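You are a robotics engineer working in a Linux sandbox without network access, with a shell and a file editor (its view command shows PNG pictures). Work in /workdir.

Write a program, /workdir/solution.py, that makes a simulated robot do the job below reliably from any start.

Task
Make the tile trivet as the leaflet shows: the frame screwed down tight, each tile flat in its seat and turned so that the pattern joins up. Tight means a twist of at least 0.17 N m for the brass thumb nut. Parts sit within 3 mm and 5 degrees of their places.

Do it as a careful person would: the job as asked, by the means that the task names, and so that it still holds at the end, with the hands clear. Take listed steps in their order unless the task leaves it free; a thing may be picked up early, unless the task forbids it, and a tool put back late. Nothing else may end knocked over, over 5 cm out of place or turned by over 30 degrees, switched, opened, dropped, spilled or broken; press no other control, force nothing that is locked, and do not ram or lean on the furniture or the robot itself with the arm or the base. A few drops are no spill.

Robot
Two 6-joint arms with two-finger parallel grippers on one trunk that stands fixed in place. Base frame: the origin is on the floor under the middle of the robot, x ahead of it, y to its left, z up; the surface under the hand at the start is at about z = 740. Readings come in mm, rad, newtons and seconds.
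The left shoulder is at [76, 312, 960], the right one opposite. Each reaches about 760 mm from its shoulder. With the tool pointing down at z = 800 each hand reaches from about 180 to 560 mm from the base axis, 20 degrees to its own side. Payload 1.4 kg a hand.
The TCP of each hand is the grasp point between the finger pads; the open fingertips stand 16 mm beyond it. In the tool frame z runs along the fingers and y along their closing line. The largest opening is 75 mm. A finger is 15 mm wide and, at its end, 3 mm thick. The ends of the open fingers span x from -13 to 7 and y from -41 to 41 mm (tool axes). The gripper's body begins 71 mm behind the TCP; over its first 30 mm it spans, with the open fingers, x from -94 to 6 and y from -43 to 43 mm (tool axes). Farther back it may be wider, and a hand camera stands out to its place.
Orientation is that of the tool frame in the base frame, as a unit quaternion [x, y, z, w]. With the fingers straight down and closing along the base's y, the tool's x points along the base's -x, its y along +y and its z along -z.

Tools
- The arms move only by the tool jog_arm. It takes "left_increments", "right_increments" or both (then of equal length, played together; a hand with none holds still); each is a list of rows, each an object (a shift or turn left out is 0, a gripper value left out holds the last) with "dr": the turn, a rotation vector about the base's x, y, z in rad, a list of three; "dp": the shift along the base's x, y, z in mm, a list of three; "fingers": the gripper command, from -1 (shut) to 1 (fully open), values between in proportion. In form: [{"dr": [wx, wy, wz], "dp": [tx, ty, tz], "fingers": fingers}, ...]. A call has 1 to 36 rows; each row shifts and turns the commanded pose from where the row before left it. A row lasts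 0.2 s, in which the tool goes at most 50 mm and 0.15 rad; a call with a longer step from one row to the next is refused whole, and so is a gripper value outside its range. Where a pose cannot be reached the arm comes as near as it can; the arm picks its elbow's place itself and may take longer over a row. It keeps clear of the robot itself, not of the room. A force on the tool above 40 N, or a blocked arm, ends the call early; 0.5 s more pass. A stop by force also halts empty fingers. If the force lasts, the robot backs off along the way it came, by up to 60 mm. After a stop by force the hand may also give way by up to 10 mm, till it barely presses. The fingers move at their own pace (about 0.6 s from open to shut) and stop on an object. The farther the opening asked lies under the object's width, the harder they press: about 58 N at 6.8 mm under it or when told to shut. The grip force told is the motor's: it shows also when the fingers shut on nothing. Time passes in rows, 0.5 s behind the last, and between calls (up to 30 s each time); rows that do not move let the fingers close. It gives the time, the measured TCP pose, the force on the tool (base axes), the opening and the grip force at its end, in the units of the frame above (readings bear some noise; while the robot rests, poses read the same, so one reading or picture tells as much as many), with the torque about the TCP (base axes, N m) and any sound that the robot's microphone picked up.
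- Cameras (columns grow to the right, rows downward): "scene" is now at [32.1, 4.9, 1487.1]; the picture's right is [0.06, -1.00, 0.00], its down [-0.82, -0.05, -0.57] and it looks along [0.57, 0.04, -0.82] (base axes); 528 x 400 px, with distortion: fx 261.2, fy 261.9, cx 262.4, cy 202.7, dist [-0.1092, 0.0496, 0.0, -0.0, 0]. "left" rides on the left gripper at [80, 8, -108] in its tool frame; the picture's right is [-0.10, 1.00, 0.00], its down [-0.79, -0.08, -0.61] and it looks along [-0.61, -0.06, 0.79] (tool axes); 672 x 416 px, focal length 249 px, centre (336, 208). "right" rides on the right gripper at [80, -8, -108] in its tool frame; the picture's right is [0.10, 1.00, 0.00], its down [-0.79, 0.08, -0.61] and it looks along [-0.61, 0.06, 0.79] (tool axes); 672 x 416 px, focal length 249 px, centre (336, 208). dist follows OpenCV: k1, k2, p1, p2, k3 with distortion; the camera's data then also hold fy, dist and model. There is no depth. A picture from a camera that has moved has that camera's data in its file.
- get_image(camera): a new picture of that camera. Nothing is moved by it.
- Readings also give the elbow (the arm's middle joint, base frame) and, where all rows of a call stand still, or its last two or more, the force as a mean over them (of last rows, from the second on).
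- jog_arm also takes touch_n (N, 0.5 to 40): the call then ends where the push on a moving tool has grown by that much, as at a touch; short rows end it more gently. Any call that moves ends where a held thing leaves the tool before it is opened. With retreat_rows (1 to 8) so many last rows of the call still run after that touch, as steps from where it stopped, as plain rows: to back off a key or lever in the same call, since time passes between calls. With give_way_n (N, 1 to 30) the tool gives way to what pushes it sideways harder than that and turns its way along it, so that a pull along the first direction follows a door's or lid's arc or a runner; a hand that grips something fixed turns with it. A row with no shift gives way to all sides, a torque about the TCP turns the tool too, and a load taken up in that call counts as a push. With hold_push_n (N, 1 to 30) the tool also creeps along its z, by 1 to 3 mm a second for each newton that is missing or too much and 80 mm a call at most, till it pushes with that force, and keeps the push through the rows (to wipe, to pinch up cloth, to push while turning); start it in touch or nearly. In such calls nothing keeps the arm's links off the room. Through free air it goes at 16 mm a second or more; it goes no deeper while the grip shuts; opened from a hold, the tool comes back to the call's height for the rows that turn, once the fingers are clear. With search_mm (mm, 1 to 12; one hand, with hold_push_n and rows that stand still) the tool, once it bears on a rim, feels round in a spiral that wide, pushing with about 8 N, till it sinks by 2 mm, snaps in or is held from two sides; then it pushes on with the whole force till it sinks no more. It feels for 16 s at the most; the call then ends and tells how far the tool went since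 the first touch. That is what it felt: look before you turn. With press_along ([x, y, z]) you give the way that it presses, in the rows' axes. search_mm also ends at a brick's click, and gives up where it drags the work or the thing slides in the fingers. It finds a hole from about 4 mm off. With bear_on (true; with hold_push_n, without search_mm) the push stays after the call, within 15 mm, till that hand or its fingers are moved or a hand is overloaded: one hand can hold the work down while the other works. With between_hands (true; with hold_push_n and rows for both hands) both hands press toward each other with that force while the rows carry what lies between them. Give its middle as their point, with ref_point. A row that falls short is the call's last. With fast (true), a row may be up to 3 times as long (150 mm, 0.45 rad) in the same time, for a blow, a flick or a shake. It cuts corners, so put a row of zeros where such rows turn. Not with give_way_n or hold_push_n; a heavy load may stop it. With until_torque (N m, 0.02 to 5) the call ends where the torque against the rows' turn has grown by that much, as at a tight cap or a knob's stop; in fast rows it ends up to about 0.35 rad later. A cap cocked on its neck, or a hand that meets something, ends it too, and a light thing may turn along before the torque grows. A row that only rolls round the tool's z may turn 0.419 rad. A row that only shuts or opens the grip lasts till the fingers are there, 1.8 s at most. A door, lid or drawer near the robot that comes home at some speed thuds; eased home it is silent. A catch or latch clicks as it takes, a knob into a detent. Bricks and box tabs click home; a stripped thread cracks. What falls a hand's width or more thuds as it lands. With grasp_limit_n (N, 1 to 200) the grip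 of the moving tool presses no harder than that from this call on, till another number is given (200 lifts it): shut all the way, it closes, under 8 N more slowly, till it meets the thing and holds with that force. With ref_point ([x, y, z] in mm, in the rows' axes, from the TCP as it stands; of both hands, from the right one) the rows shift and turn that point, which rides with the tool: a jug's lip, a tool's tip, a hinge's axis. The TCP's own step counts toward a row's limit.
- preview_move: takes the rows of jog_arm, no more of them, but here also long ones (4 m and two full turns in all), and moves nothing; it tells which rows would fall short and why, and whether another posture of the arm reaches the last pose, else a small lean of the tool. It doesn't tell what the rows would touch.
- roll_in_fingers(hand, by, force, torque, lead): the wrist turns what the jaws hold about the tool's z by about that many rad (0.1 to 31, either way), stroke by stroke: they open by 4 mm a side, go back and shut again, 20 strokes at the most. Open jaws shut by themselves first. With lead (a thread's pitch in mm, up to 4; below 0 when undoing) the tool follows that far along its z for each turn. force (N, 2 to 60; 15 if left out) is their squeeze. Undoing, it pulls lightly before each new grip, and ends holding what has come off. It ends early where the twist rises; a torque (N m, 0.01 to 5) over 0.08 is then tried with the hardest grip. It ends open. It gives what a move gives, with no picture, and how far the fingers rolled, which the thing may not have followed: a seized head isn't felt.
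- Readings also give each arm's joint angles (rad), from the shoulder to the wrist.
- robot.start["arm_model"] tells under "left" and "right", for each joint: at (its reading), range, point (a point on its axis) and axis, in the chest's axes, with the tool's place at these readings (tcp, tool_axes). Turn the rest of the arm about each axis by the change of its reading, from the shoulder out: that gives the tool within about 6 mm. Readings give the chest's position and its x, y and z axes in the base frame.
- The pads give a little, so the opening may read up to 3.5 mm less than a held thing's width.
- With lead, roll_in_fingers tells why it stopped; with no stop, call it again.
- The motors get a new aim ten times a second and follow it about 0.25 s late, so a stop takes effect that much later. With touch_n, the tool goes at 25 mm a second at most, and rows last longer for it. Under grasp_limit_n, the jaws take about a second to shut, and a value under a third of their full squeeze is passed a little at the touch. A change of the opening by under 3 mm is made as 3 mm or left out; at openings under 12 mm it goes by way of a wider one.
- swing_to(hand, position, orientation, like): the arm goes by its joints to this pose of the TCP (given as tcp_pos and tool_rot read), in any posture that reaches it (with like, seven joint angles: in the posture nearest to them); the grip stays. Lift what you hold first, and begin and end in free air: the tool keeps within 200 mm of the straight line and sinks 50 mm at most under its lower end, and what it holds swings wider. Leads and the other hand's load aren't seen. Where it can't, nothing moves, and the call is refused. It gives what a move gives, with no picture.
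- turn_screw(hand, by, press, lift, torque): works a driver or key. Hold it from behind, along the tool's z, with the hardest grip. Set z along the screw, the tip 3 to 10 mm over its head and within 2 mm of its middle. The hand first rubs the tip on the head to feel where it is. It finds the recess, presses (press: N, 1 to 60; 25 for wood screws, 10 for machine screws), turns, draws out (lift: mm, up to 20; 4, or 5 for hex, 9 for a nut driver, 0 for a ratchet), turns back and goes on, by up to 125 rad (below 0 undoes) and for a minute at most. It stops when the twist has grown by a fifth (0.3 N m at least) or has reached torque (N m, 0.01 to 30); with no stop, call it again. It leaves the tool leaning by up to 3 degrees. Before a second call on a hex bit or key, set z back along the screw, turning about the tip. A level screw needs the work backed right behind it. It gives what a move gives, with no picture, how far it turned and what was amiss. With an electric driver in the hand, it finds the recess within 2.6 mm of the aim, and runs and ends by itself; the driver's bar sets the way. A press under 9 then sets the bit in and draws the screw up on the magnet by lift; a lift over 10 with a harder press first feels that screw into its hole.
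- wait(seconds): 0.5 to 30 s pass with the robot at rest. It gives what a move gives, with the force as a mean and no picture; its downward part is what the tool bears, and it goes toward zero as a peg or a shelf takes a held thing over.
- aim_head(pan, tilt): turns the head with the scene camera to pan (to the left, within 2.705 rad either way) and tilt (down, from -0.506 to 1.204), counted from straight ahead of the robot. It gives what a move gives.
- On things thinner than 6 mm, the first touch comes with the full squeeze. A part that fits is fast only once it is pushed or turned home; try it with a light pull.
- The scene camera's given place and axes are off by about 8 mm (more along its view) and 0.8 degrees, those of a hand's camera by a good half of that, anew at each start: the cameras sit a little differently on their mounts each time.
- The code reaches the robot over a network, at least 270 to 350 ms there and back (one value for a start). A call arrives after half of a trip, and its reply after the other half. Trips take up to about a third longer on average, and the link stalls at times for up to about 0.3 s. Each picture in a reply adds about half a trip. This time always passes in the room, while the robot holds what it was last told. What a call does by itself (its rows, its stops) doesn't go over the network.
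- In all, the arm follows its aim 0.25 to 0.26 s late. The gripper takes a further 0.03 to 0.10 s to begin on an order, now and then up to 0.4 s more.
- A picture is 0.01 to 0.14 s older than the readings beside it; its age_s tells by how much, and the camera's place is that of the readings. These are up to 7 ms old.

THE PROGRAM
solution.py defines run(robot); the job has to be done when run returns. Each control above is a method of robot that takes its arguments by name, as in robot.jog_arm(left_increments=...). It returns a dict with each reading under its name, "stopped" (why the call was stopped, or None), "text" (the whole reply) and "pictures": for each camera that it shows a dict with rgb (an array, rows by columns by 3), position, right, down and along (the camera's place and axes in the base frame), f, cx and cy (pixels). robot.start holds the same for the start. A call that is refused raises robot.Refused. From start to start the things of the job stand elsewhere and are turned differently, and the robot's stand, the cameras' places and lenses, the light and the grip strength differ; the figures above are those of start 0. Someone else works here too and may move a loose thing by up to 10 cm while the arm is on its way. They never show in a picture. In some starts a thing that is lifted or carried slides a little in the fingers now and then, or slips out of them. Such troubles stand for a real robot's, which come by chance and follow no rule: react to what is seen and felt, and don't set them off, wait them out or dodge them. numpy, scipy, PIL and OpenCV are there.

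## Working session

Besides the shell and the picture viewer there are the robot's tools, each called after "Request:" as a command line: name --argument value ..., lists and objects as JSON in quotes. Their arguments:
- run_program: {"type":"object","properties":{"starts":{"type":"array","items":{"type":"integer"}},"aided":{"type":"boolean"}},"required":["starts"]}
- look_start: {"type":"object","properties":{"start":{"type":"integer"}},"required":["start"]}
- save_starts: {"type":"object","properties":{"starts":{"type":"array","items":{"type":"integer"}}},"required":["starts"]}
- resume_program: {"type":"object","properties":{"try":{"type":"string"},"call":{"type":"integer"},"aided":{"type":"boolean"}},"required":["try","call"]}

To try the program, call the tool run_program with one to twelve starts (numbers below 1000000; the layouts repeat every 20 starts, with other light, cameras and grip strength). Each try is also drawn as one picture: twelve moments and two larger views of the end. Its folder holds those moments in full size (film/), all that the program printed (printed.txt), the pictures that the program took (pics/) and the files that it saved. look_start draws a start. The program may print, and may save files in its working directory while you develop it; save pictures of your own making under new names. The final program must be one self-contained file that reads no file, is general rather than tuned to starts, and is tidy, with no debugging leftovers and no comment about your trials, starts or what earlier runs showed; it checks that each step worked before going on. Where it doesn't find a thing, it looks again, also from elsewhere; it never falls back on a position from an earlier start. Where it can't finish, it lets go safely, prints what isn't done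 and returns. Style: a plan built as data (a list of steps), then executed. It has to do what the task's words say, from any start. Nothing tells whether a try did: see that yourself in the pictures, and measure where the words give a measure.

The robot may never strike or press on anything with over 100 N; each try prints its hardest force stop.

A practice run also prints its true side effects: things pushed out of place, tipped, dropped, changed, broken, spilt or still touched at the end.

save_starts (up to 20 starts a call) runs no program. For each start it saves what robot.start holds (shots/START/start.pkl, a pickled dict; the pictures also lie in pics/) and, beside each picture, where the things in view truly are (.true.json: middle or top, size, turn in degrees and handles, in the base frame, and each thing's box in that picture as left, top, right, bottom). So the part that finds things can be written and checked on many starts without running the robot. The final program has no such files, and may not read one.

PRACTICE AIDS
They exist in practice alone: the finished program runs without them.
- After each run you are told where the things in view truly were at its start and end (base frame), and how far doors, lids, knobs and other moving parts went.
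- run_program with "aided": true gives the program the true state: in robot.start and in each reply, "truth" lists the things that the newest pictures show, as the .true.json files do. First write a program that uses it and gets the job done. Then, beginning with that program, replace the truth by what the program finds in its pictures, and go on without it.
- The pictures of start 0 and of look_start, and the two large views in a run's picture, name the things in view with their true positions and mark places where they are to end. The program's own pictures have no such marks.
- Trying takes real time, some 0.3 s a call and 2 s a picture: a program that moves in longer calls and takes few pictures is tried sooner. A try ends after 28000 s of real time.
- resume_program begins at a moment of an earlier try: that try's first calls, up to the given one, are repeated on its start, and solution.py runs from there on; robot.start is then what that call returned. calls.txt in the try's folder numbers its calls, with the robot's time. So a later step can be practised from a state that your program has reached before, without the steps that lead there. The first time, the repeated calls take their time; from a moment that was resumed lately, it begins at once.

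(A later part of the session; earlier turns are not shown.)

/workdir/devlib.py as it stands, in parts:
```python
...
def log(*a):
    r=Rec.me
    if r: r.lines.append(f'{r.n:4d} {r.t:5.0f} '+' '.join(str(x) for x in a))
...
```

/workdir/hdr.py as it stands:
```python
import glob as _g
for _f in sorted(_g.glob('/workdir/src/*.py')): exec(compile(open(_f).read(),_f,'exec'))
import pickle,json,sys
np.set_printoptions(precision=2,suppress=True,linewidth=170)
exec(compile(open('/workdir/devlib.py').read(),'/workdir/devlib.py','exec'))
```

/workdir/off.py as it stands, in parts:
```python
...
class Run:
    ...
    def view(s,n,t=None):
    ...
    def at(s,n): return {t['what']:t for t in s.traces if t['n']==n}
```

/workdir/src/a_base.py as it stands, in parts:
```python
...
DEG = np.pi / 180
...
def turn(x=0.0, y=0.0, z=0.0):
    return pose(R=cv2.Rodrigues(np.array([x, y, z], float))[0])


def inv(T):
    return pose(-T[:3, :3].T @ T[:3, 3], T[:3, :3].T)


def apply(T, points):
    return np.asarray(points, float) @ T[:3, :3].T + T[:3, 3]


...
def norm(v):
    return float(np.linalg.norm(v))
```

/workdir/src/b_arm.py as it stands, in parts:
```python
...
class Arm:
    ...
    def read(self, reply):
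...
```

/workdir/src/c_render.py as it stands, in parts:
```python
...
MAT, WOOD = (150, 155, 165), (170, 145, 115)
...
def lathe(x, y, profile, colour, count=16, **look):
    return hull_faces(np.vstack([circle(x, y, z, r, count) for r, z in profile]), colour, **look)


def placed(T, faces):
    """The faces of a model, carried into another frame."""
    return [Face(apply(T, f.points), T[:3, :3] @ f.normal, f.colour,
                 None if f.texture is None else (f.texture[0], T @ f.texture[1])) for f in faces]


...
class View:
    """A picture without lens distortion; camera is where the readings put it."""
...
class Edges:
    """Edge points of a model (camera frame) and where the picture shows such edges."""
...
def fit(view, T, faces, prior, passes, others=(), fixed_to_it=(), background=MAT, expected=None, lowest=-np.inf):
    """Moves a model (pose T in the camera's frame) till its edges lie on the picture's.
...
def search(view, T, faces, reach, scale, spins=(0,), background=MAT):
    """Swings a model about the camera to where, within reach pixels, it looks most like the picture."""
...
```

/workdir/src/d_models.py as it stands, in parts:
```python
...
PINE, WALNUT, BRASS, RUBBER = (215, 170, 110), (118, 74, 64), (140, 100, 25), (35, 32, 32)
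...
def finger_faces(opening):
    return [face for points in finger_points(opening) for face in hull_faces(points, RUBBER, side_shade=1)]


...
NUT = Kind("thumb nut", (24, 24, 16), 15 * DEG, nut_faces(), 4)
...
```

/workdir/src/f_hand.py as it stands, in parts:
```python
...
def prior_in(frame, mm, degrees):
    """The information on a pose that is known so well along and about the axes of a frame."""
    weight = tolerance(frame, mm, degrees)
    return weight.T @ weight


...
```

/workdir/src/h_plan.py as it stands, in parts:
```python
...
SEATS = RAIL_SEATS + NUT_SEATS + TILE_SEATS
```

View /workdir/v/o.png

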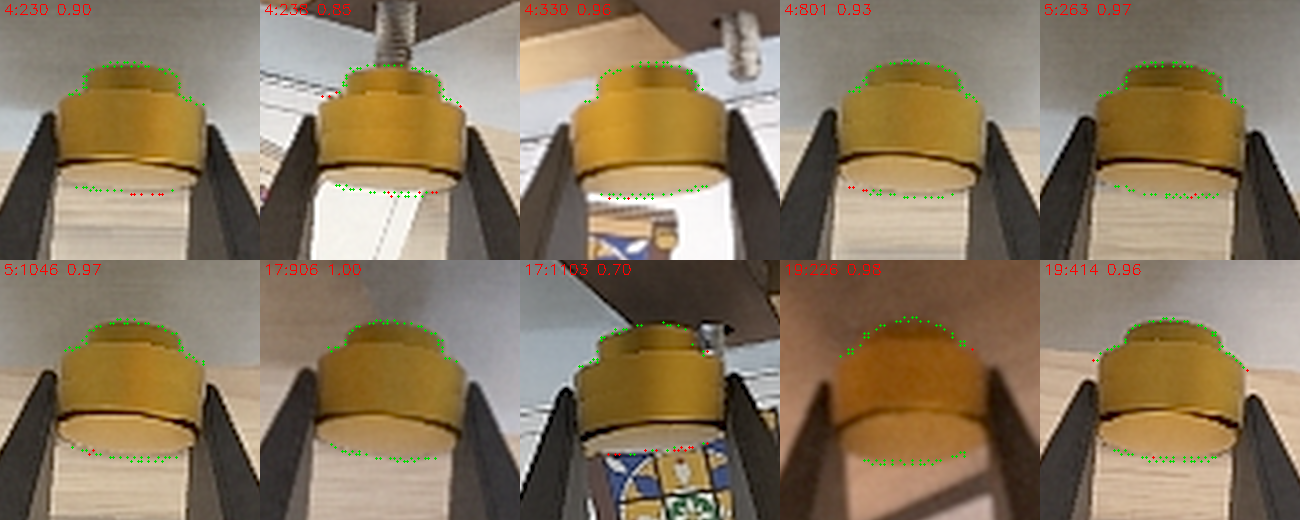

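```bash
cd /workdir; cat > t.py <<'E'
exec(open('off.py').read())
import re
D=[]
for d in sorted(glob.glob('runs/025_start*'),key=lambda d:int(d.split('start')[1])):
    r=Run(d[5:]); L=open(d+'/log.txt').read().split('\n'); cur=None
    for l in L:
        w=l.split()
        if ' with ' in l: lean=int(w[4][4:])
        if ' closed ' in l: closed=int(w[0])
        if 'INSERT' in l and 'nut' in l: cur=(int(w[0]),' '.join(w[3:6])); last=None
        elif cur and '  at [' in l: last=int(w[0])
        elif cur and ('TROUBLE' in l or 'CHECKPOINT' in l):
            if 'CHECK' in l:
                seat=[s for s in SEATS if s.name==cur[1]][0]; a=r.at(last); B=a['board']['T']@seat.T; H=a['held']['T']
                ray=H[:3,3]/norm(H[:3,3]); p=(inv(B)@H)[:3,3]; u=B[:3,:3].T@ray
                bias=p[:2]@u[:2]/(u[:2]@u[:2]); true=norm(H[:3,3])-bias
                pre=[t for t in r.traces if t['what']=='part' and t['n']<=closed][-1]; first=r.at(cur[0])['held']
                q=r.calls[closed-1][2]; 
                D.append(dict(run=d[5:],lean=lean,n0=cur[0],last=last,true=true,pre=pre['n'],z=p[2]-bias*u[2]))
                m=re.search(r'None \[(\S+) (\S+) (\S+)',[x for x in L if x.split()[:1]==[str(cur[0])] and 'anew' in x][0]); ch=np.array([float(x) for x in m.groups()])@(first['mount'][:3,:3]@ray)
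                print(d[14:],cur[0],'lean',lean,'dist %.0f used-true %.1f first-true %.1f pre-true %.1f side %.1f z %.1f'%(true,bias,norm(first['T'][:3,3])-true,norm(first['T'][:3,3])-ch-true,np.cross(u[:2]/norm(u[:2]),p[:2]),D[-1]['z']))
            cur=None
pickle.dump(D,open('nutd.pkl','wb'))
E
python3 t.py 2>&1 | grep -v Deprec | grep lean | sort -k4 -n
```

```text
  print(d[14:],cur[0],'lean',lean,'dist %.0f used-true %.1f first-true %.1f pre-true %.1f side %.1f z %.1f'%(true,bias,norm(first['T'][:3,3])-true,norm(first['T'][:3,3])-ch-true,np.cross(u[:2]/norm(u[:2]),p[:2]),D[-1]['z']))
17 1492 lean 0 dist 148 used-true 1.5 first-true 1.5 pre-true -1.8 side 1.0 z 8.0
14 1322 lean 12 dist 153 used-true 0.3 first-true 0.3 pre-true -1.2 side 0.1 z 5.7
17 1819 lean 12 dist 139 used-true -0.5 first-true -0.5 pre-true -1.9 side -0.2 z 5.9
19 796 lean 12 dist 157 used-true -1.4 first-true -1.4 pre-true -1.5 side 0.5 z 6.2
19 980 lean 12 dist 141 used-true -0.1 first-true -0.1 pre-true -1.2 side -0.3 z 4.9
4 1043 lean 12 dist 143 used-true -1.2 first-true -1.2 pre-true -0.1 side -0.5 z 5.5
4 888 lean 12 dist 144 used-true -2.2 first-true -2.2 pre-true -1.2 side -0.7 z 5.0
5 1126 lean 12 dist 142 used-true 0.6 first-true 0.6 pre-true 0.1 side -0.3 z 6.0
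5 897 lean 12 dist 143 used-true -0.3 first-true -0.3 pre-true -1.0 side -1.0 z 5.4
0 720 lean 24 dist 138 used-true 0.7 first-true 0.7 pre-true 0.1 side -1.1 z 5.2
1 1093 lean 24 dist 155 used-true 1.7 first-true 1.7 pre-true 0.3 side 0.1 z 6.3
14 1073 lean 24 dist 151 used-true 1.4 first-true 1.4 pre-true 0.8 side -0.3 z 6.8
0 284 lean 33 dist 142 used-true 0.6 first-true 0.6 pre-true 1.3 side 0.2 z 5.4
0 485 lean 33 dist 139 used-true 1.2 first-true 1.2 pre-true 1.4 side -0.1 z 6.0
14 855 lean 33 dist 151 used-true 0.8 first-true 0.8 pre-true 1.3 side -0.3 z 5.2
19 226 lean 33 dist 152 used-true 1.4 first-true 1.4 pre-true 1.5 side -0.3 z 5.1
19 560 lean 33 dist 131 used-true 3.5 first-true 3.5 pre-true 7.8 side -0.9 z 7.5
4 617 lean 33 dist 139 used-true -0.1 first-true -0.1 pre-true 0.8 side -0.1 z 5.4
5 705 lean 33 dist 140 used-true -0.9 first-true -0.9 pre-true -0.3 side -0.8 z 5.5
0 846 lean 40 dist 138 used-true -1.3 first-true -1.3 pre-true 1.7 side -1.0 z 5.5
1 649 lean 40 dist 152 used-true -2.2 first-true -2.2 pre-true -0.2 side -0.5 z 5.9
11 496 lean 40 dist 141 used-true 0.6 first-true 0.6 pre-true 0.5 side -0.4 z 5.5
17 1172 lean 40 dist 147 used-true -2.2 first-true -2.2 pre-true -0.7 side -1.0 z 6.0
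1 855 lean 44 dist 151 used-true -0.7 first-true -0.7 pre-true 2.8 side -1.4 z 5.3
4 330 lean 44 dist 149 used-true 1.7 first-true 1.7 pre-true 1.3 side 0.0 z 5.5
5 263 lean 44 dist 142 used-true -1.3 first-true -1.3 pre-true 0.4 side -0.0 z 5.3
1 292 lean 48 dist 152 used-true 4.3 first-true 4.3 pre-true 3.5 side -0.3 z 5.6
11 238 lean 48 dist 142 used-true 0.7 first-true 0.7 pre-true 1.3 side 0.1 z 5.6
14 418 lean 48 dist 150 used-true 2.2 first-true 12.5 pre-true 1.7 side -0.4 z 5.7
17 671 lean 48 dist 142 used-true 3.8 first-true 15.7 pre-true 0.5 side -0.6 z 6.2
```

```bash
cd /workdir; cat > t.py <<'E'
exec(open('off.py').read())
D=pickle.load(open('nutd.pkl','rb')); runs={}
def nut12(r=11.75,rc=7.4,top=10.6,n=12):
    f=lathe(0,0,[(r,-3),(r,7.0),(top,8)],BRASS,n,side_shade=1)+lathe(0,0,[(rc,-8),(rc,-3)],BRASS,side_shade=1)
    return placed(turn(z=15*DEG),f)
_fe=find_edges
HI=[99]
def find_edges(view,T,faces,others,reach,fine,background,spacing,lowest):
    e=_fe(view,T,faces,others,reach,fine,background,spacing,lowest)
    if e is None: return e
    k=apply(inv(T),e.points)[:,2]<HI[0]
    return Edges(*(getattr(e,a)[k] for a in ('pixels','normals','points','shifts','scores'))) if k.sum()>5 else None
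res=[]
for d in D:
    r=runs.setdefault(d['run'],None) or Run(d['run']); runs[d['run']]=r
    t=r.at(d['n0'])['held']; tl=r.at(d['last'])['held']; v=r.view(d['n0'],t); T=t['T'].copy(); T[:3,3]*=d['true']/norm(T[:3,3])
    row=[d['lean']]
    for hi,unmask,faces in ((99,0,NUT.faces),(99,0,nut12()),(5,0,nut12()),(5,1,nut12()),(99,1,nut12())):
        HI[0]=hi; vv=View(v.rgb,v.K,v.camera,v.clear|bool(unmask)); others=[(inv(t['mount']),finger_faces(22.7))] if unmask else []
        f=fit(vv,T,faces,prior_in(T,(3,3,3),(.1,.1,.01)),((1,4),(1,3),(1,3)),others,background=MAT)
        row+=[norm(f.T[:3,3])-d['true']]
    res.append(row)
res=np.array(res); np.set_printoptions(precision=1)
for lo,hi in ((0,13),(20,34),(39,50)):
    k=(res[:,0]>=lo)&(res[:,0]<hi); print(lo,k.sum(),'mean',res[k,1:].mean(0),'sd',res[k,1:].std(0))
# pre-grasp variants
res=[]
for d in D:
    r=runs[d['run']]; t=[x for x in r.traces if x['n']==d['pre']][0]; v=r.view(d['pre'],t); T=t['T']; h=r.at(d['n0'])['held']
    L=[x for x in open(r.d+'/log.txt') if x.split()[:1]==[str(d['n0'])] and 'anew' in x][0]; ch=np.array([float(x) for x in L.split('[')[1].split()[:3]])@(h['mount'][:3,:3]@h['T'][:3,3])/norm(h['T'][:3,3])
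    true=norm(T[:3,3])-(norm(h['T'][:3,3])-ch-d['true']); T=T.copy(); T[:3,3]*=true/norm(T[:3,3]); row=[d['lean']]
    for hi,faces in ((99,NUT.faces),(99,nut12(11.6,n=24)),(5,nut12(11.6,n=24))):
        HI[0]=hi; f=fit(v,T,faces,prior_in(T,(5,5,5),(.1,.1,.01)),((1,4),(1,3),(1,3)),background=MAT); row+=[norm(f.T[:3,3])-true]
    res.append(row)
res=np.array(res)
for lo,hi in ((0,13),(20,34),(39,50)):
    k=(res[:,0]>=lo)&(res[:,0]<hi); print('pre',lo,k.sum(),'median',np.median(res[k,1:],0),'sd',res[k,1:].std(0))
E
python3 t.py
```

```text
0 9 mean [-0.1 -2.6  0.7  0.8 -1.9] sd [1.2 1.3 0.6 1.4 0.8]
20 10 mean [ 0.9 -0.6  0.  -1.3 -0.9] sd [0.9 1.2 1.5 1.4 0.8]
39 11 mean [ 1.9  1.2 -3.4 -2.2 -1.7] sd [4.8 5.3 1.5 0.9 2.5]
pre 0 9 median [-1.1 -3.3 -3.9] sd [0.7 0.7 1.2]
pre 20 10 median [ 0.8 -0.7  3.2] sd [2.5 2.3 3.3]
pre 39 11 median [ 0.9 -0.6  0.3] sd [1.5 1.5 1. ]
```

```bash
cd /workdir; f(){ awk -v a=$2 -v b=$3 '$1>=a && $1<=b' runs/025_start$1/log.txt | grep -v "miss" | sed 's/hold \[.*//; s/   */ /g' | cut -d' ' -f2,4- | tr '\n' ';' | sed 's/ at / /g; s/-0\.0/0/g'; echo; echo; }; f 1 995 1020; f 0 209 250; f 17 243 292; f 17 429 480; f 5 169 232
```

```text
995 held anew 1.0 None [-0.4 -0.2 0.9 | 0 0.0 0.0];995 hold off [-1.4 -0.2 1.4 | 0.2 -0.6 0.2] 22.6;995 INSERT near right nut drop 0 slant 0.0;997 [-1.2 2.9 15.3 | 0.5 0.0 0.4] ;999 [1.2 0.5 12.2 | -0.1 -0.4 4.1] ;1942 [-1.8 0.4 8.1 | -0.3 0.5 4.0] ;1942;1948 [-1.7 0.7 7.9 | -0.5 0.5 4.1] ;1948;1955 [-1.5 1.3 7.5 | -1.0 0.5 4.4] ;1955 in;1957 [2.1 1.2 16.5 | -0.9 -0.9 4.4] ;1959 [0.6 0.5 11.7 | -1.1 -0.4 5.5] ;1961 [-1.9 0.9 8.0 | -1.4 0.6 5.4] ;1961;1967 [-1.8 1.2 7.8 | -1.6 0.6 5.4] ;1967;1974 [-1.9 1.3 7.5 | -2.1 0.5 5.7] ;1974 in;

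209 held anew 0.99 None [-0.1 -0.1 -0.4 | 0.5 -0.2 -0.3];209 hold off [0.3 -0.1 0.3 | 0.2 0.1 -0.4] 23.2;209 INSERT right rail drop 0.0 slant 0.0;211 [-2.2 -1.8 18.3 | -0.8 1.6 0.0] ;213 [1.5 0.5 18.0 | -2.0 -0.1 -0.2] ;215 [-0.7 -0.6 9.2 | -2.4 0.8 -0.1] ;216 [-0.8 -0.7 9.1 | -2.5 0.8 -0.1] ;218 [-0.6 0.3 7.1 | -0.3 -0.6 0.2] ;220 [-0.6 0.2 7.4 | -0.6 -0.8 0.1] ;222 [-0.2 -0.8 6.7 | 0.6 -0.2 -0.1] ;224 [-0.3 -0.7 6.3 | 0.8 -0.1 0] ;224 wiggle;227 [-0.5 -0.5 5.6 | 0.9 0 -0.2] ;227 wiggle;230 [-0.5 -0.5 5.5 | 0.4 -0.2 -0.3] ;230 not in;232 [-0.1 -0.3 10.0 | -0.4 -0.3 -0.3] ;234 [0.8 0.2 9.6 | 0.3 -0.3 0.0] ;236 [-0.6 -0.4 1.9 | 0.8 0.4 0.2] ;237 [-0.6 -0.4 2.2 | 1.1 0.3 0.2] ;239 [-1.0 -0.5 1.8 | 1.0 1.1 0.1] ;241 [-0.6 -0.5 1.7 | 1.4 0.3 0.1] ;244 [-0.9 -0.6 0.4 | 0.6 0.8 0] ;250 seated [-0.7 -0.2 -0.4 | 1.0 0.4 0.2] height 0.3 0.93 true dark f [532.0, -67.0, 763.0] yaw0.0 tilt0;250 CHECKPOINT 250 put on the right rail;250 TAKE thumb nut right lean12 side0 az-15 tip[-4.4 0. -2.5] to [330. 0.] cost6.7;

243 held anew 0.89 None [-0.3 0 0 | 0.2 0 0.1];243 hold off [0.1 0 -0.4 | 0.2 -0.3 -0.2] 23.2;243 INSERT left rail drop 0.0 slant 0.0;245 [-1.7 -3.7 22.9 | 0 0.4 -1.2] ;247 [0.9 0.7 17.8 | 1.1 -0.1 0.1] ;249 [0.5 -0.4 17.7 | 0.8 0.0 0.0] ;251 [-0.7 0.0 13.9 | 0.9 0.4 0] ;251 wiggle;254 [-0.8 -0.5 8.1 | 0.8 0.8 0] ;255 [-0.8 -0.5 8.3 | 1.0 0.7 0] ;257 [0.3 0.4 8.8 | 1.3 0.5 0.1] ;259 [0.7 0.3 8.9 | 1.1 0.2 0.1] ;261 [-0.8 0.5 4.4 | 0.9 1.0 -0.1] ;261 wiggle;264 [-0.6 0.5 4.1 | 0.8 1.1 -0.1] ;264 wiggle;267 [-0.8 -0.8 3.9 | 0.7 1.2 -0.1] ;267 not in;269 [-0.3 -0.4 7.9 | 0.7 0.8 -0.1] ;271 [0.7 0 8.1 | 0.9 0.6 0] ;273 [0.9 0.3 7.8 | 1.0 0.5 -0.1] ;275 [-0.7 0.6 3.7 | 0.8 1.3 -0.1] ;275 wiggle;278 [-0.6 0.4 3.7 | 0.8 1.4 -0.2] ;278 wiggle;281 [-0.8 0.0 3.6 | 0.8 1.5 -0.2] ;281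 not in;283 [0.7 -0.5 7.9 | 0.9 1.0 -0.2] ;285 [0.6 0.1 8.9 | 3.1 0.3 0.1] ;287 [-0.5 0.5 4.1 | 3.0 1.5 -0.1] ;287 wiggle;290 [-1.0 0.3 4.5 | 3.1 1.7 0.0] ;290 wiggle;

429 held anew 0.92 None [0.1 -0.1 -0.8 | -0.4 0.1 0.0];429 hold off [0.6 -0.1 -0.8 | 0 0.1 0] 23.6;429 INSERT right rail drop 0.0 slant 0.0;431 [-0.6 -2.9 21.1 | -0.2 0.6 0.0] ;433 [1.5 -1.3 20.9 | 0.2 0.1 -0.1] ;435 [1.5 1.4 20.8 | 0.9 0.2 0.1] ;437 [-0.4 0.1 18.6 | 0.9 0.6 0.1] ;439 [1.0 1.0 18.4 | 1.0 0.2 0.1] ;441 [-0.7 -0.3 11.4 | 0.6 0.6 0.1] ;442 [-0.7 -0.3 11.6 | 0.5 0.4 0.1] ;444 [-0.7 -0.3 5.2 | 0.7 0.4 0.1] ;446 [-0.6 -0.4 5.4 | 0.7 0.3 0.1] ;448 [-0.3 -0.4 6.0 | 0.8 0.3 0.1] ;450 [-0.1 -0.6 6.4 | 0.6 0.1 0] ;452 [-0.5 -0.7 5.2 | 0.5 0.3 -0.1] ;452 wiggle;455 [-0.5 -0.5 5.0 | 0.7 0.5 0.0] ;455 wiggle;458 [-0.8 -0.6 4.5 | 0.7 0.8 -0.1] ;458 not in;460 [0.8 0.5 11.6 | 1.0 0.1 -0.2] ;462 [0.6 -0.1 10.3 | 0.4 0.1 0] ;464 [0.2 -0.4 8.1 | 0.8 0.2 0] ;466 [-0.9 -0.5 4.5 | 0.7 0.8 -0.1] ;466 wiggle;469 [-0.9 -0.5 4.2 | 0.8 1.0 -0.1] ;469 wiggle;472 [-0.8 -0.6 4.1 | 0.7 1.1 -0.1] ;472 not in;474 [-1.0 -0.6 11.0 | 0.7 0.3 -0.3] ;476 [0.3 -0.2 7.5 | 1.0 0.1 0.1] ;478 [-0.4 -0.3 5.3 | 1.0 0.3 0.0] ;478 wiggle;

169 held anew 0.93 None [0 -0.1 0.6 | -0.2 0.4 0.1];169 hold off [1.5 -0.1 0.7 | -0.5 0.6 0.3] 23.2;169 INSERT right rail drop 0.0 slant 0.0;171 [-0.1 3.4 21.8 | -0.6 0.3 0.5] ;173 [0.3 1.6 17.4 | -1.2 0.3 0.2] ;175 [0.7 0.4 17.6 | -1.3 0.1 0.0] ;177 [-0.9 -0.2 11.9 | -1.8 0.4 0] ;178 [-0.9 -0.3 12.4 | -2.1 0.0 -0.1] ;180 [0.7 0.2 7.9 | -2.0 -0.4 0.1] ;182 [0.4 0.0 6.7 | -2.0 -0.9 0.1] ;182 wiggle;185 [0.6 0.1 4.9 | -2.0 -0.8 0] ;185 wiggle;188 [0.2 0.2 4.0 | -2.7 -1.0 -0.2] ;188 not in;190 [0.3 0.2 4.2 | -3.1 -1.1 -0.3] ;192 [-0.4 0.8 4.2 | 1.2 -0.1 0.1] ;194 [0.3 0.3 5.7 | 0.8 -0.2 0.0] ;196 [0.6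 0.1 6.9 | 0.7 -0.6 0.0] ;198 [-0.5 -0.2 4.5 | 0.3 0.2 -0.2] ;198 wiggle;201 [-0.3 0.0 3.4 | 0 -0.2 -0.2] ;201 wiggle;204 [-0.3 0.3 2.8 | 0.7 -0.7 -0.1] ;204 not in;206 [0.9 0.7 6.6 | 0.7 -1.2 0.0] ;208 [-0.5 0 6.1 | 2.7 -0.1 -0.1] ;210 [-0.4 -0.1 7.0 | 2.6 -0.4 -0.2] ;212 [-0.2 -0.4 2.3 | 2.9 -1.4 0] ;212 wiggle;215 [-0.3 0 2.0 | 3.5 -0.5 -0.2] ;216 [-0.6 0 2.0 | 3.5 0.4 -0.4] ;218 [-0.9 0 1.5 | 3.2 1.3 -0.4] ;220 [-0.8 0 1.3 | 2.9 1.3 -0.4] ;223 [-0.9 0.1 0.3 | 2.6 2.0 -0.3] ;229 seated [-0.6 0.0 0 | 0.3 1.3 -0.3] height 2.0 0.93 true dark f [532.0, -166.0, 763.0] yaw0.0 tilt0;229 RUB right lean 8;232 rubbed [1.4 0.3 -1.5 | 0.1 -0.5 0] [1.5, 0.7, 0.9];
```

```bash
cd /workdir; g(){ awk -v a=$2 -v b=$3 '$1>=a && $1<=b' runs/025_start$1/log.txt | grep -E "$4" | sed 's/true.*//; s/   */ /g; s/-0\.0/0/g' | cut -d' ' -f2,4- | tr '\n' ';'; echo; echo; }; grep -E "TIGHTEN|TROUBLE.*(tight|base)" runs/025_start{5,14,17}/log.txt | cut -c10-120; g 5 280 540 "turned|unsettled|TROUBLE|board again|weak board" | sed 's/turned//g; s/height/h/g'; g 17 1500 1800 "turned|unsettled|TROUBLE|weak board"| sed 's/turned//g; s/height/h/g'
```

```text
start5/log.txt: 279   472 TIGHTEN far left nut left 40 -44 lean 48
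start5/log.txt: 606  1074 TROUBLE tighten the far left nut : the far left nut does not come tight 
start5/log.txt: 612  1083 TIGHTEN far left nut left 40 -44 lean 48
start5/log.txt: 664  1158 TROUBLE tighten the far left nut : the base is not where it was 
start5/log.txt: 670  1169 TIGHTEN far left nut left 40 -44 lean 48
start5/log.txt: 720  1255 TIGHTEN far right nut right 60 -60 lean 48
start5/log.txt: 913  1676 TIGHTEN near left nut left 100 -100 lean 12
start5/log.txt:1149  2178 TIGHTEN near right nut right 100 -100 lean 0
start14/log.txt: 454   781 TIGHTEN far left nut left 36 -36 lean 48
start14/log.txt: 818  1460 TROUBLE tighten the far left nut : the base is not where it was 
start14/log.txt: 824  1471 TIGHTEN far left nut left 36 -36 lean 48
start14/log.txt: 872  1558 TIGHTEN far right nut right 52 -52 lean 48
start14/log.txt:1086  2015 TIGHTEN near left nut left 100 -100 lean 12
start14/log.txt:1335  2544 TIGHTEN near right nut right 100 -100 lean 0
start17/log.txt:  51   120 TROUBLE fetch what lies behind the base : the corner tile is not where it was 
start17/log.txt:  67   173 TROUBLE fetch what lies behind the base : the corner tile has been moved 
start17/log.txt: 697  1287 TIGHTEN far left nut left 64 -64 lean 48
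start17/log.txt:1181  2227 TIGHTEN far right nut right 40 -40 lean 48
start17/log.txt:1511  2887 TIGHTEN near left nut left 100 -100 lean 0
start17/log.txt:1697  3304 TROUBLE tighten the near left nut : the near left nut does not come tight 
start17/log.txt:1703  3313 TIGHTEN near left nut left 100 -100 lean 0
start17/log.txt:1828  3516 TIGHTEN near right nut left 100 -100 lean 12
288  -83 h 5.3;295  -84 h 5.1;303  -84 h 4.9;310  -84 h 4.7;317  -85 h 4.4;324  -84 h 4.2;331  -85 h 3.9;338  -84 h 3.5;345  -84 h 3.3;352  -84 h 3.1;358 unsettled [0.1 -0.4 -4.2 | -0.1 0.4 0.1];365  -84 h 2.9;373  -84 h 2.7;380  -85 h 2.5;387  -84 h 2.1;394  -84 h 1.9;401  -85 h 1.7;408  -84 h 1.5;415  -85 h 1.2;422  -84 h 1.0;429  -84 h 0.8;436  -84 h 0.5;445  -84 h 0.3;452  -84 h 0;460  -85 h -0.3;469  -84 h -0.5;477  -84 h -0.7;483  -17 h -0.9;490  -26 h -0.9;496 unsettled [2.3 -0.1 10.2 | 1.4 0.8 1.8];500 unsettled [-0.1 2.8 -0.9 | 3.1 0.9 2.1];504 unsettled [-0.3 -2.2 5.0 | 2.1 1.5 1.5];508 unsettled [4.1 -1.8 10.1 | 0.3 1.4 1.9];512 unsettled [5.7 -1.9 12.1 | 0.5 0.8 1.8];516 unsettled [5.5 -2.7 11.7 | 0.3 1.0 1.6];520 unsettled [4.5 -3.2 13.2 | 0.4 1.2 1.6];524 unsettled [2.4 -1.3 7.9 | 0.8 1.7 1.5];528 unsettled [-0.1 -1.8 7.9 | -0.4 3.6 0.9];532 unsettled [3.6 -3.1 11.6 | 0.1 2.5 1.2];536 unsettled [3.0 -0.9 7.1 | 1.0 2.0 1.8];540 unsettled [4.5 -3.6 14.6 | 0.4 2.8 1.6];

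2910 -153 h 6.9;2930 -132 h 6.4;2953 -199 h 6.1;2976 -199 h 5.5;2997 -139 h 5.2;3016 -164 h 4.8;3037 -152 h 4.4;3060 -195 h 3.9;3083 -199 h 3.6;3105 -199 h 3.0;3126 -200 h 2.5;3147 -199 h 2.1;3166 -110 h 1.7;3180 -15 h 1.6;3189 -16 h 1.5;3198 -16 h 1.8;3207 -16 h 1.7;3216 -16 h 1.6;3224 -16 h 1.6;3233 -16 h 1.7;3242 -16 h 1.7;3251 -16 h 1.5;3260 -16 h 1.5;3269 -16 h 1.5;3278 -16 h 1.6;3287 -16 h 1.5;3297 -16 h 1.7;3304 tighten the near left nut : the near left nut does not come tight ;3323 -16 h 1.6;3332 -15 h 1.7;3341 -15 h 1.7;3350 -15 h 1.5;3359 -15 h 1.4;3368 -16 h 1.6;3377 -15 h 1.6;3386 -15 h 1.6;3395 -16 h 1.6;3404 -16 h 1.5;3414 -16 h 1.5;3423 -16 h 1.6;3432 -16 h 1.6;3441 -16 h 1.6;3450 -16 h 1.5;3459 -16 h 1.5;
```

```bash
cd /workdir; awk '$1>=476 && $1<=500' runs/025_start5/log.txt | cut -c1-150 | grep -v "weak seated"; python3 - <<'E'
exec(open('off.py').read())
r=Run('025_start5')
np.set_printoptions(precision=0)
for n,h,q0,c,q1,e in r.R['moves']:
    if 478<=n<=500: print(n,len(c),'cmd-q',(c[-1]-q1)*1e3,'moved',(q1-q0)*1e3, r.calls[n-1][2][h+'_contact_force'],r.calls[n-1][2][h+'_opening'])
E
awk '$1>=652 && $1<=665' runs/025_start5/log.txt | cut -c1-150 | grep -v "weak seated";  awk '$1>=806 && $1<=819' runs/025_start14/log.txt | cut -c1-150 | grep -v "weak seated"
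```

```text
 476   890      end 0.22
 477   891   turned -84 height -0.7
 480   897   seated [1.1 -0.6 -0.9 | 0.0 0.0 0.0] height -0.9 0.94 true edge t [692.0, 19.0, 754.0] yaw-163.0 tilt0
 482   901   felt 0.29 0.21 [4.2, -3.5, 0.3] 22.4
 483   902   turned -17 height -0.9
 486   906   seated [0.5 -0.7 -0.8 | 0.1 -0.1 0.0] height -0.8 0.91 true edge t [692.0, 19.0, 754.0] yaw-163.0 tilt0
 488   910   felt 0.26 0.18 [4.4, -3.5, -1.4] 22.4
 489   912 STOPPED stopped in row 4 (left hand): the torque grew by the amount asked; the commanded pose is now the measured one
 490   912   turned -26 height -0.9
 493   917   seated [0.8 -0.6 -0.7 | -0.1 0.1 0.0] height -0.7 0.96 true edge t [692.0, 19.0, 754.0] yaw-163.0 tilt0
 496   922   unsettled [2.3 -0.1 10.2 | 1.4 0.8 1.8]
 497   922   seated [1.0 -0.7 -1.0 | 0.0 0.1 0.0] height -1.0 0.94 true edge t [692.0, 19.0, 754.0] yaw-163.0 tilt0
 500   928   unsettled [-0.1 2.8 -0.9 | 3.1 0.9 2.1]
478 2 cmd-q [ 2. -4. 11. -8.  2. -4.] moved [-1.  1. -4.  3.  1.  2.] [0.1, 0.7, -1.0] 42.4
479 17 cmd-q [-1.  3. -8.  4.  5. -3.] moved [ -246.   -18.    24.     1.  1200. -1297.] [-0.7, 0.6, -0.2] 42.4
481 1 cmd-q [ 0.  1. -3.  5.  5.  1.] moved [-1.  0.  0. -3. -3. -2.] [-0.7, 0.5, 1.0] 22.4
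482 7 cmd-q [  7. -46.  28. -38. -33.  39.] moved [  47. -127.  278. -290. -228.  287.] [4.2, -3.5, 0.3] 22.4
483 1 cmd-q [ 1. -2. -0. -1.  1. -1.] moved [-1.  2.  0.  1. -1.  1.] [-2.9, 1.7, -0.3] 22.4
484 2 cmd-q [ 1. -2. -0. -1.  1. -0.] moved [-0.  0. -0.  0.  0. -0.] [-1.8, 0.9, -0.3] 42.4
485 8 cmd-q [ -2. -10.  17.  -8.  -1.   2.] moved [ -44.  138. -303.  304.  235. -289.] [0.9, -0.8, -0.5] 42.4
487 1 cmd-q [-1. -4.  7.  0.  5.  1.] moved [ 0. -1.  0. -3. -6.  0.] [0.7, -1.2, -0.6] 22.7
488 7 cmd-q [  6. -45.  26. -41. -26.  25.] moved [  48. -128.  279. -286. -235.  300.] [4.4, -3.5, -1.4] 22.4
490 1 cmd-q [  3.  -0.   1.  -3. -16.  14.] moved [ -3.   0.  -1.   3.  16. -14.] [-2.7, 1.2, -0.1] 22.4
491 2 cmd-q [  3.  -1.   6.  -9. -37.  29.] moved [ -1.   1.  -5.   6.  21. -16.] [-3.8, 2.2, -0.5] 42.4
492 9 cmd-q [   1.  -58.  119. -107.  -48.   58.] moved [ -76.  208. -458.  467.  387. -440.] [3.4, -1.1, -0.6] 42.4
494 4 cmd-q [  1.  -0.  24.  -7. -15.  19.] moved [-12.   0. -24.  -3.  18.  21.] [-1.4, 1.5, 0.4] 42.4
495 4 cmd-q [  4.   2.  29. -38. -11.   9.] moved [  9.  -2. -29.  70. -50.  -1.] [0.4, -1.2, 0.8] 42.4
496 4 cmd-q [  1.  -1.  38. -36. -16.  13.] moved [ -1.   1.   2. -16.  19.  -0.] [2.9, -1.6, 0.5] 42.4
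498 4 cmd-q [  1.  -1.  41. -33.  -0.  11.] moved [ -1.   1.   3. -11.   0.   1.] [1.5, -0.9, 1.0] 42.4
499 4 cmd-q [  3. -10.   8.  -6. -13.   9.] moved [ 2. 27. -8.  6.  0.  0.] [0.9, -0.6, 0.4] 42.4
500 4 cmd-q [ -1.  -0.   2. -14. -11.  12.] moved [-4.  0. -2.  2. 31. -1.] [-2.1, 1.7, -0.1] 42.4
 652  1142   seated [0.7 -0.7 -1.0 | -0.1 0.0 0.0] height -1.0 0.93 true edge t [692.0, 19.0, 754.0] yaw-163.0 tilt0
 655  1147   unsettled [7.9 -5.0 16.0 | 0.4 1.4 1.1]
 656  1147   seated [0.8 -0.8 -1.0 | -0.2 0.0 0.0] height -1.0 0.93 true edge t [692.0, 19.0, 754.0] yaw-163.0 tilt0
 659  1153   unsettled [6.8 -4.4 15.9 | 1.2 2.0 1.6]
 660  1153   seated [0.4 -0.7 -0.9 | -0.1 -0.0 0.0] height -0.9 0.9 true edge t [692.0, 19.0, 754.0] yaw-163.0 tilt0
 663  1158   unsettled [7.2 -3.3 16.2 | 1.5 1.0 2.4]
 664  1158   board again 0.09
 664  1158   weak board 0.27 772
 664  1158 TROUBLE tighten the far left nut : the base is not where it was 
 806  1442   seated [0.3 -0.6 -3.3 | 0.0 0.2 -0.0] height -3.3 0.73 true brass  [625.0, 16.0, 777.0] yaw-65.0 tilt0
 809  1448   unsettled [2.0 2.7 -0.5 | 4.1 2.5 3.5]
 810  1448   seated [0.1 -0.6 -3.1 | 0.1 -0.0 0.0] height -3.1 0.79 true brass  [625.0, 16.0, 777.0] yaw-65.0 tilt0
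 813  1454   unsettled [-2.3 3.3 -6.3 | 4.1 4.2 2.9]
 814  1454   board again 0.17
 814  1454   seated [0.4 -0.7 -2.5 | 0.0 0.2 0.0] height -2.5 0.58 true brass  [625.0, 16.0, 777.0] yaw-65.0 tilt0
 817  1460   unsettled [-7.9 10.6 -12.1 | 3.6 7.4 2.6]
 818  1460   board again 0.16
 818  1460   weak board 0.2 1312
 818  1460 TROUBLE tighten the far left nut : the base is not where it was 
```

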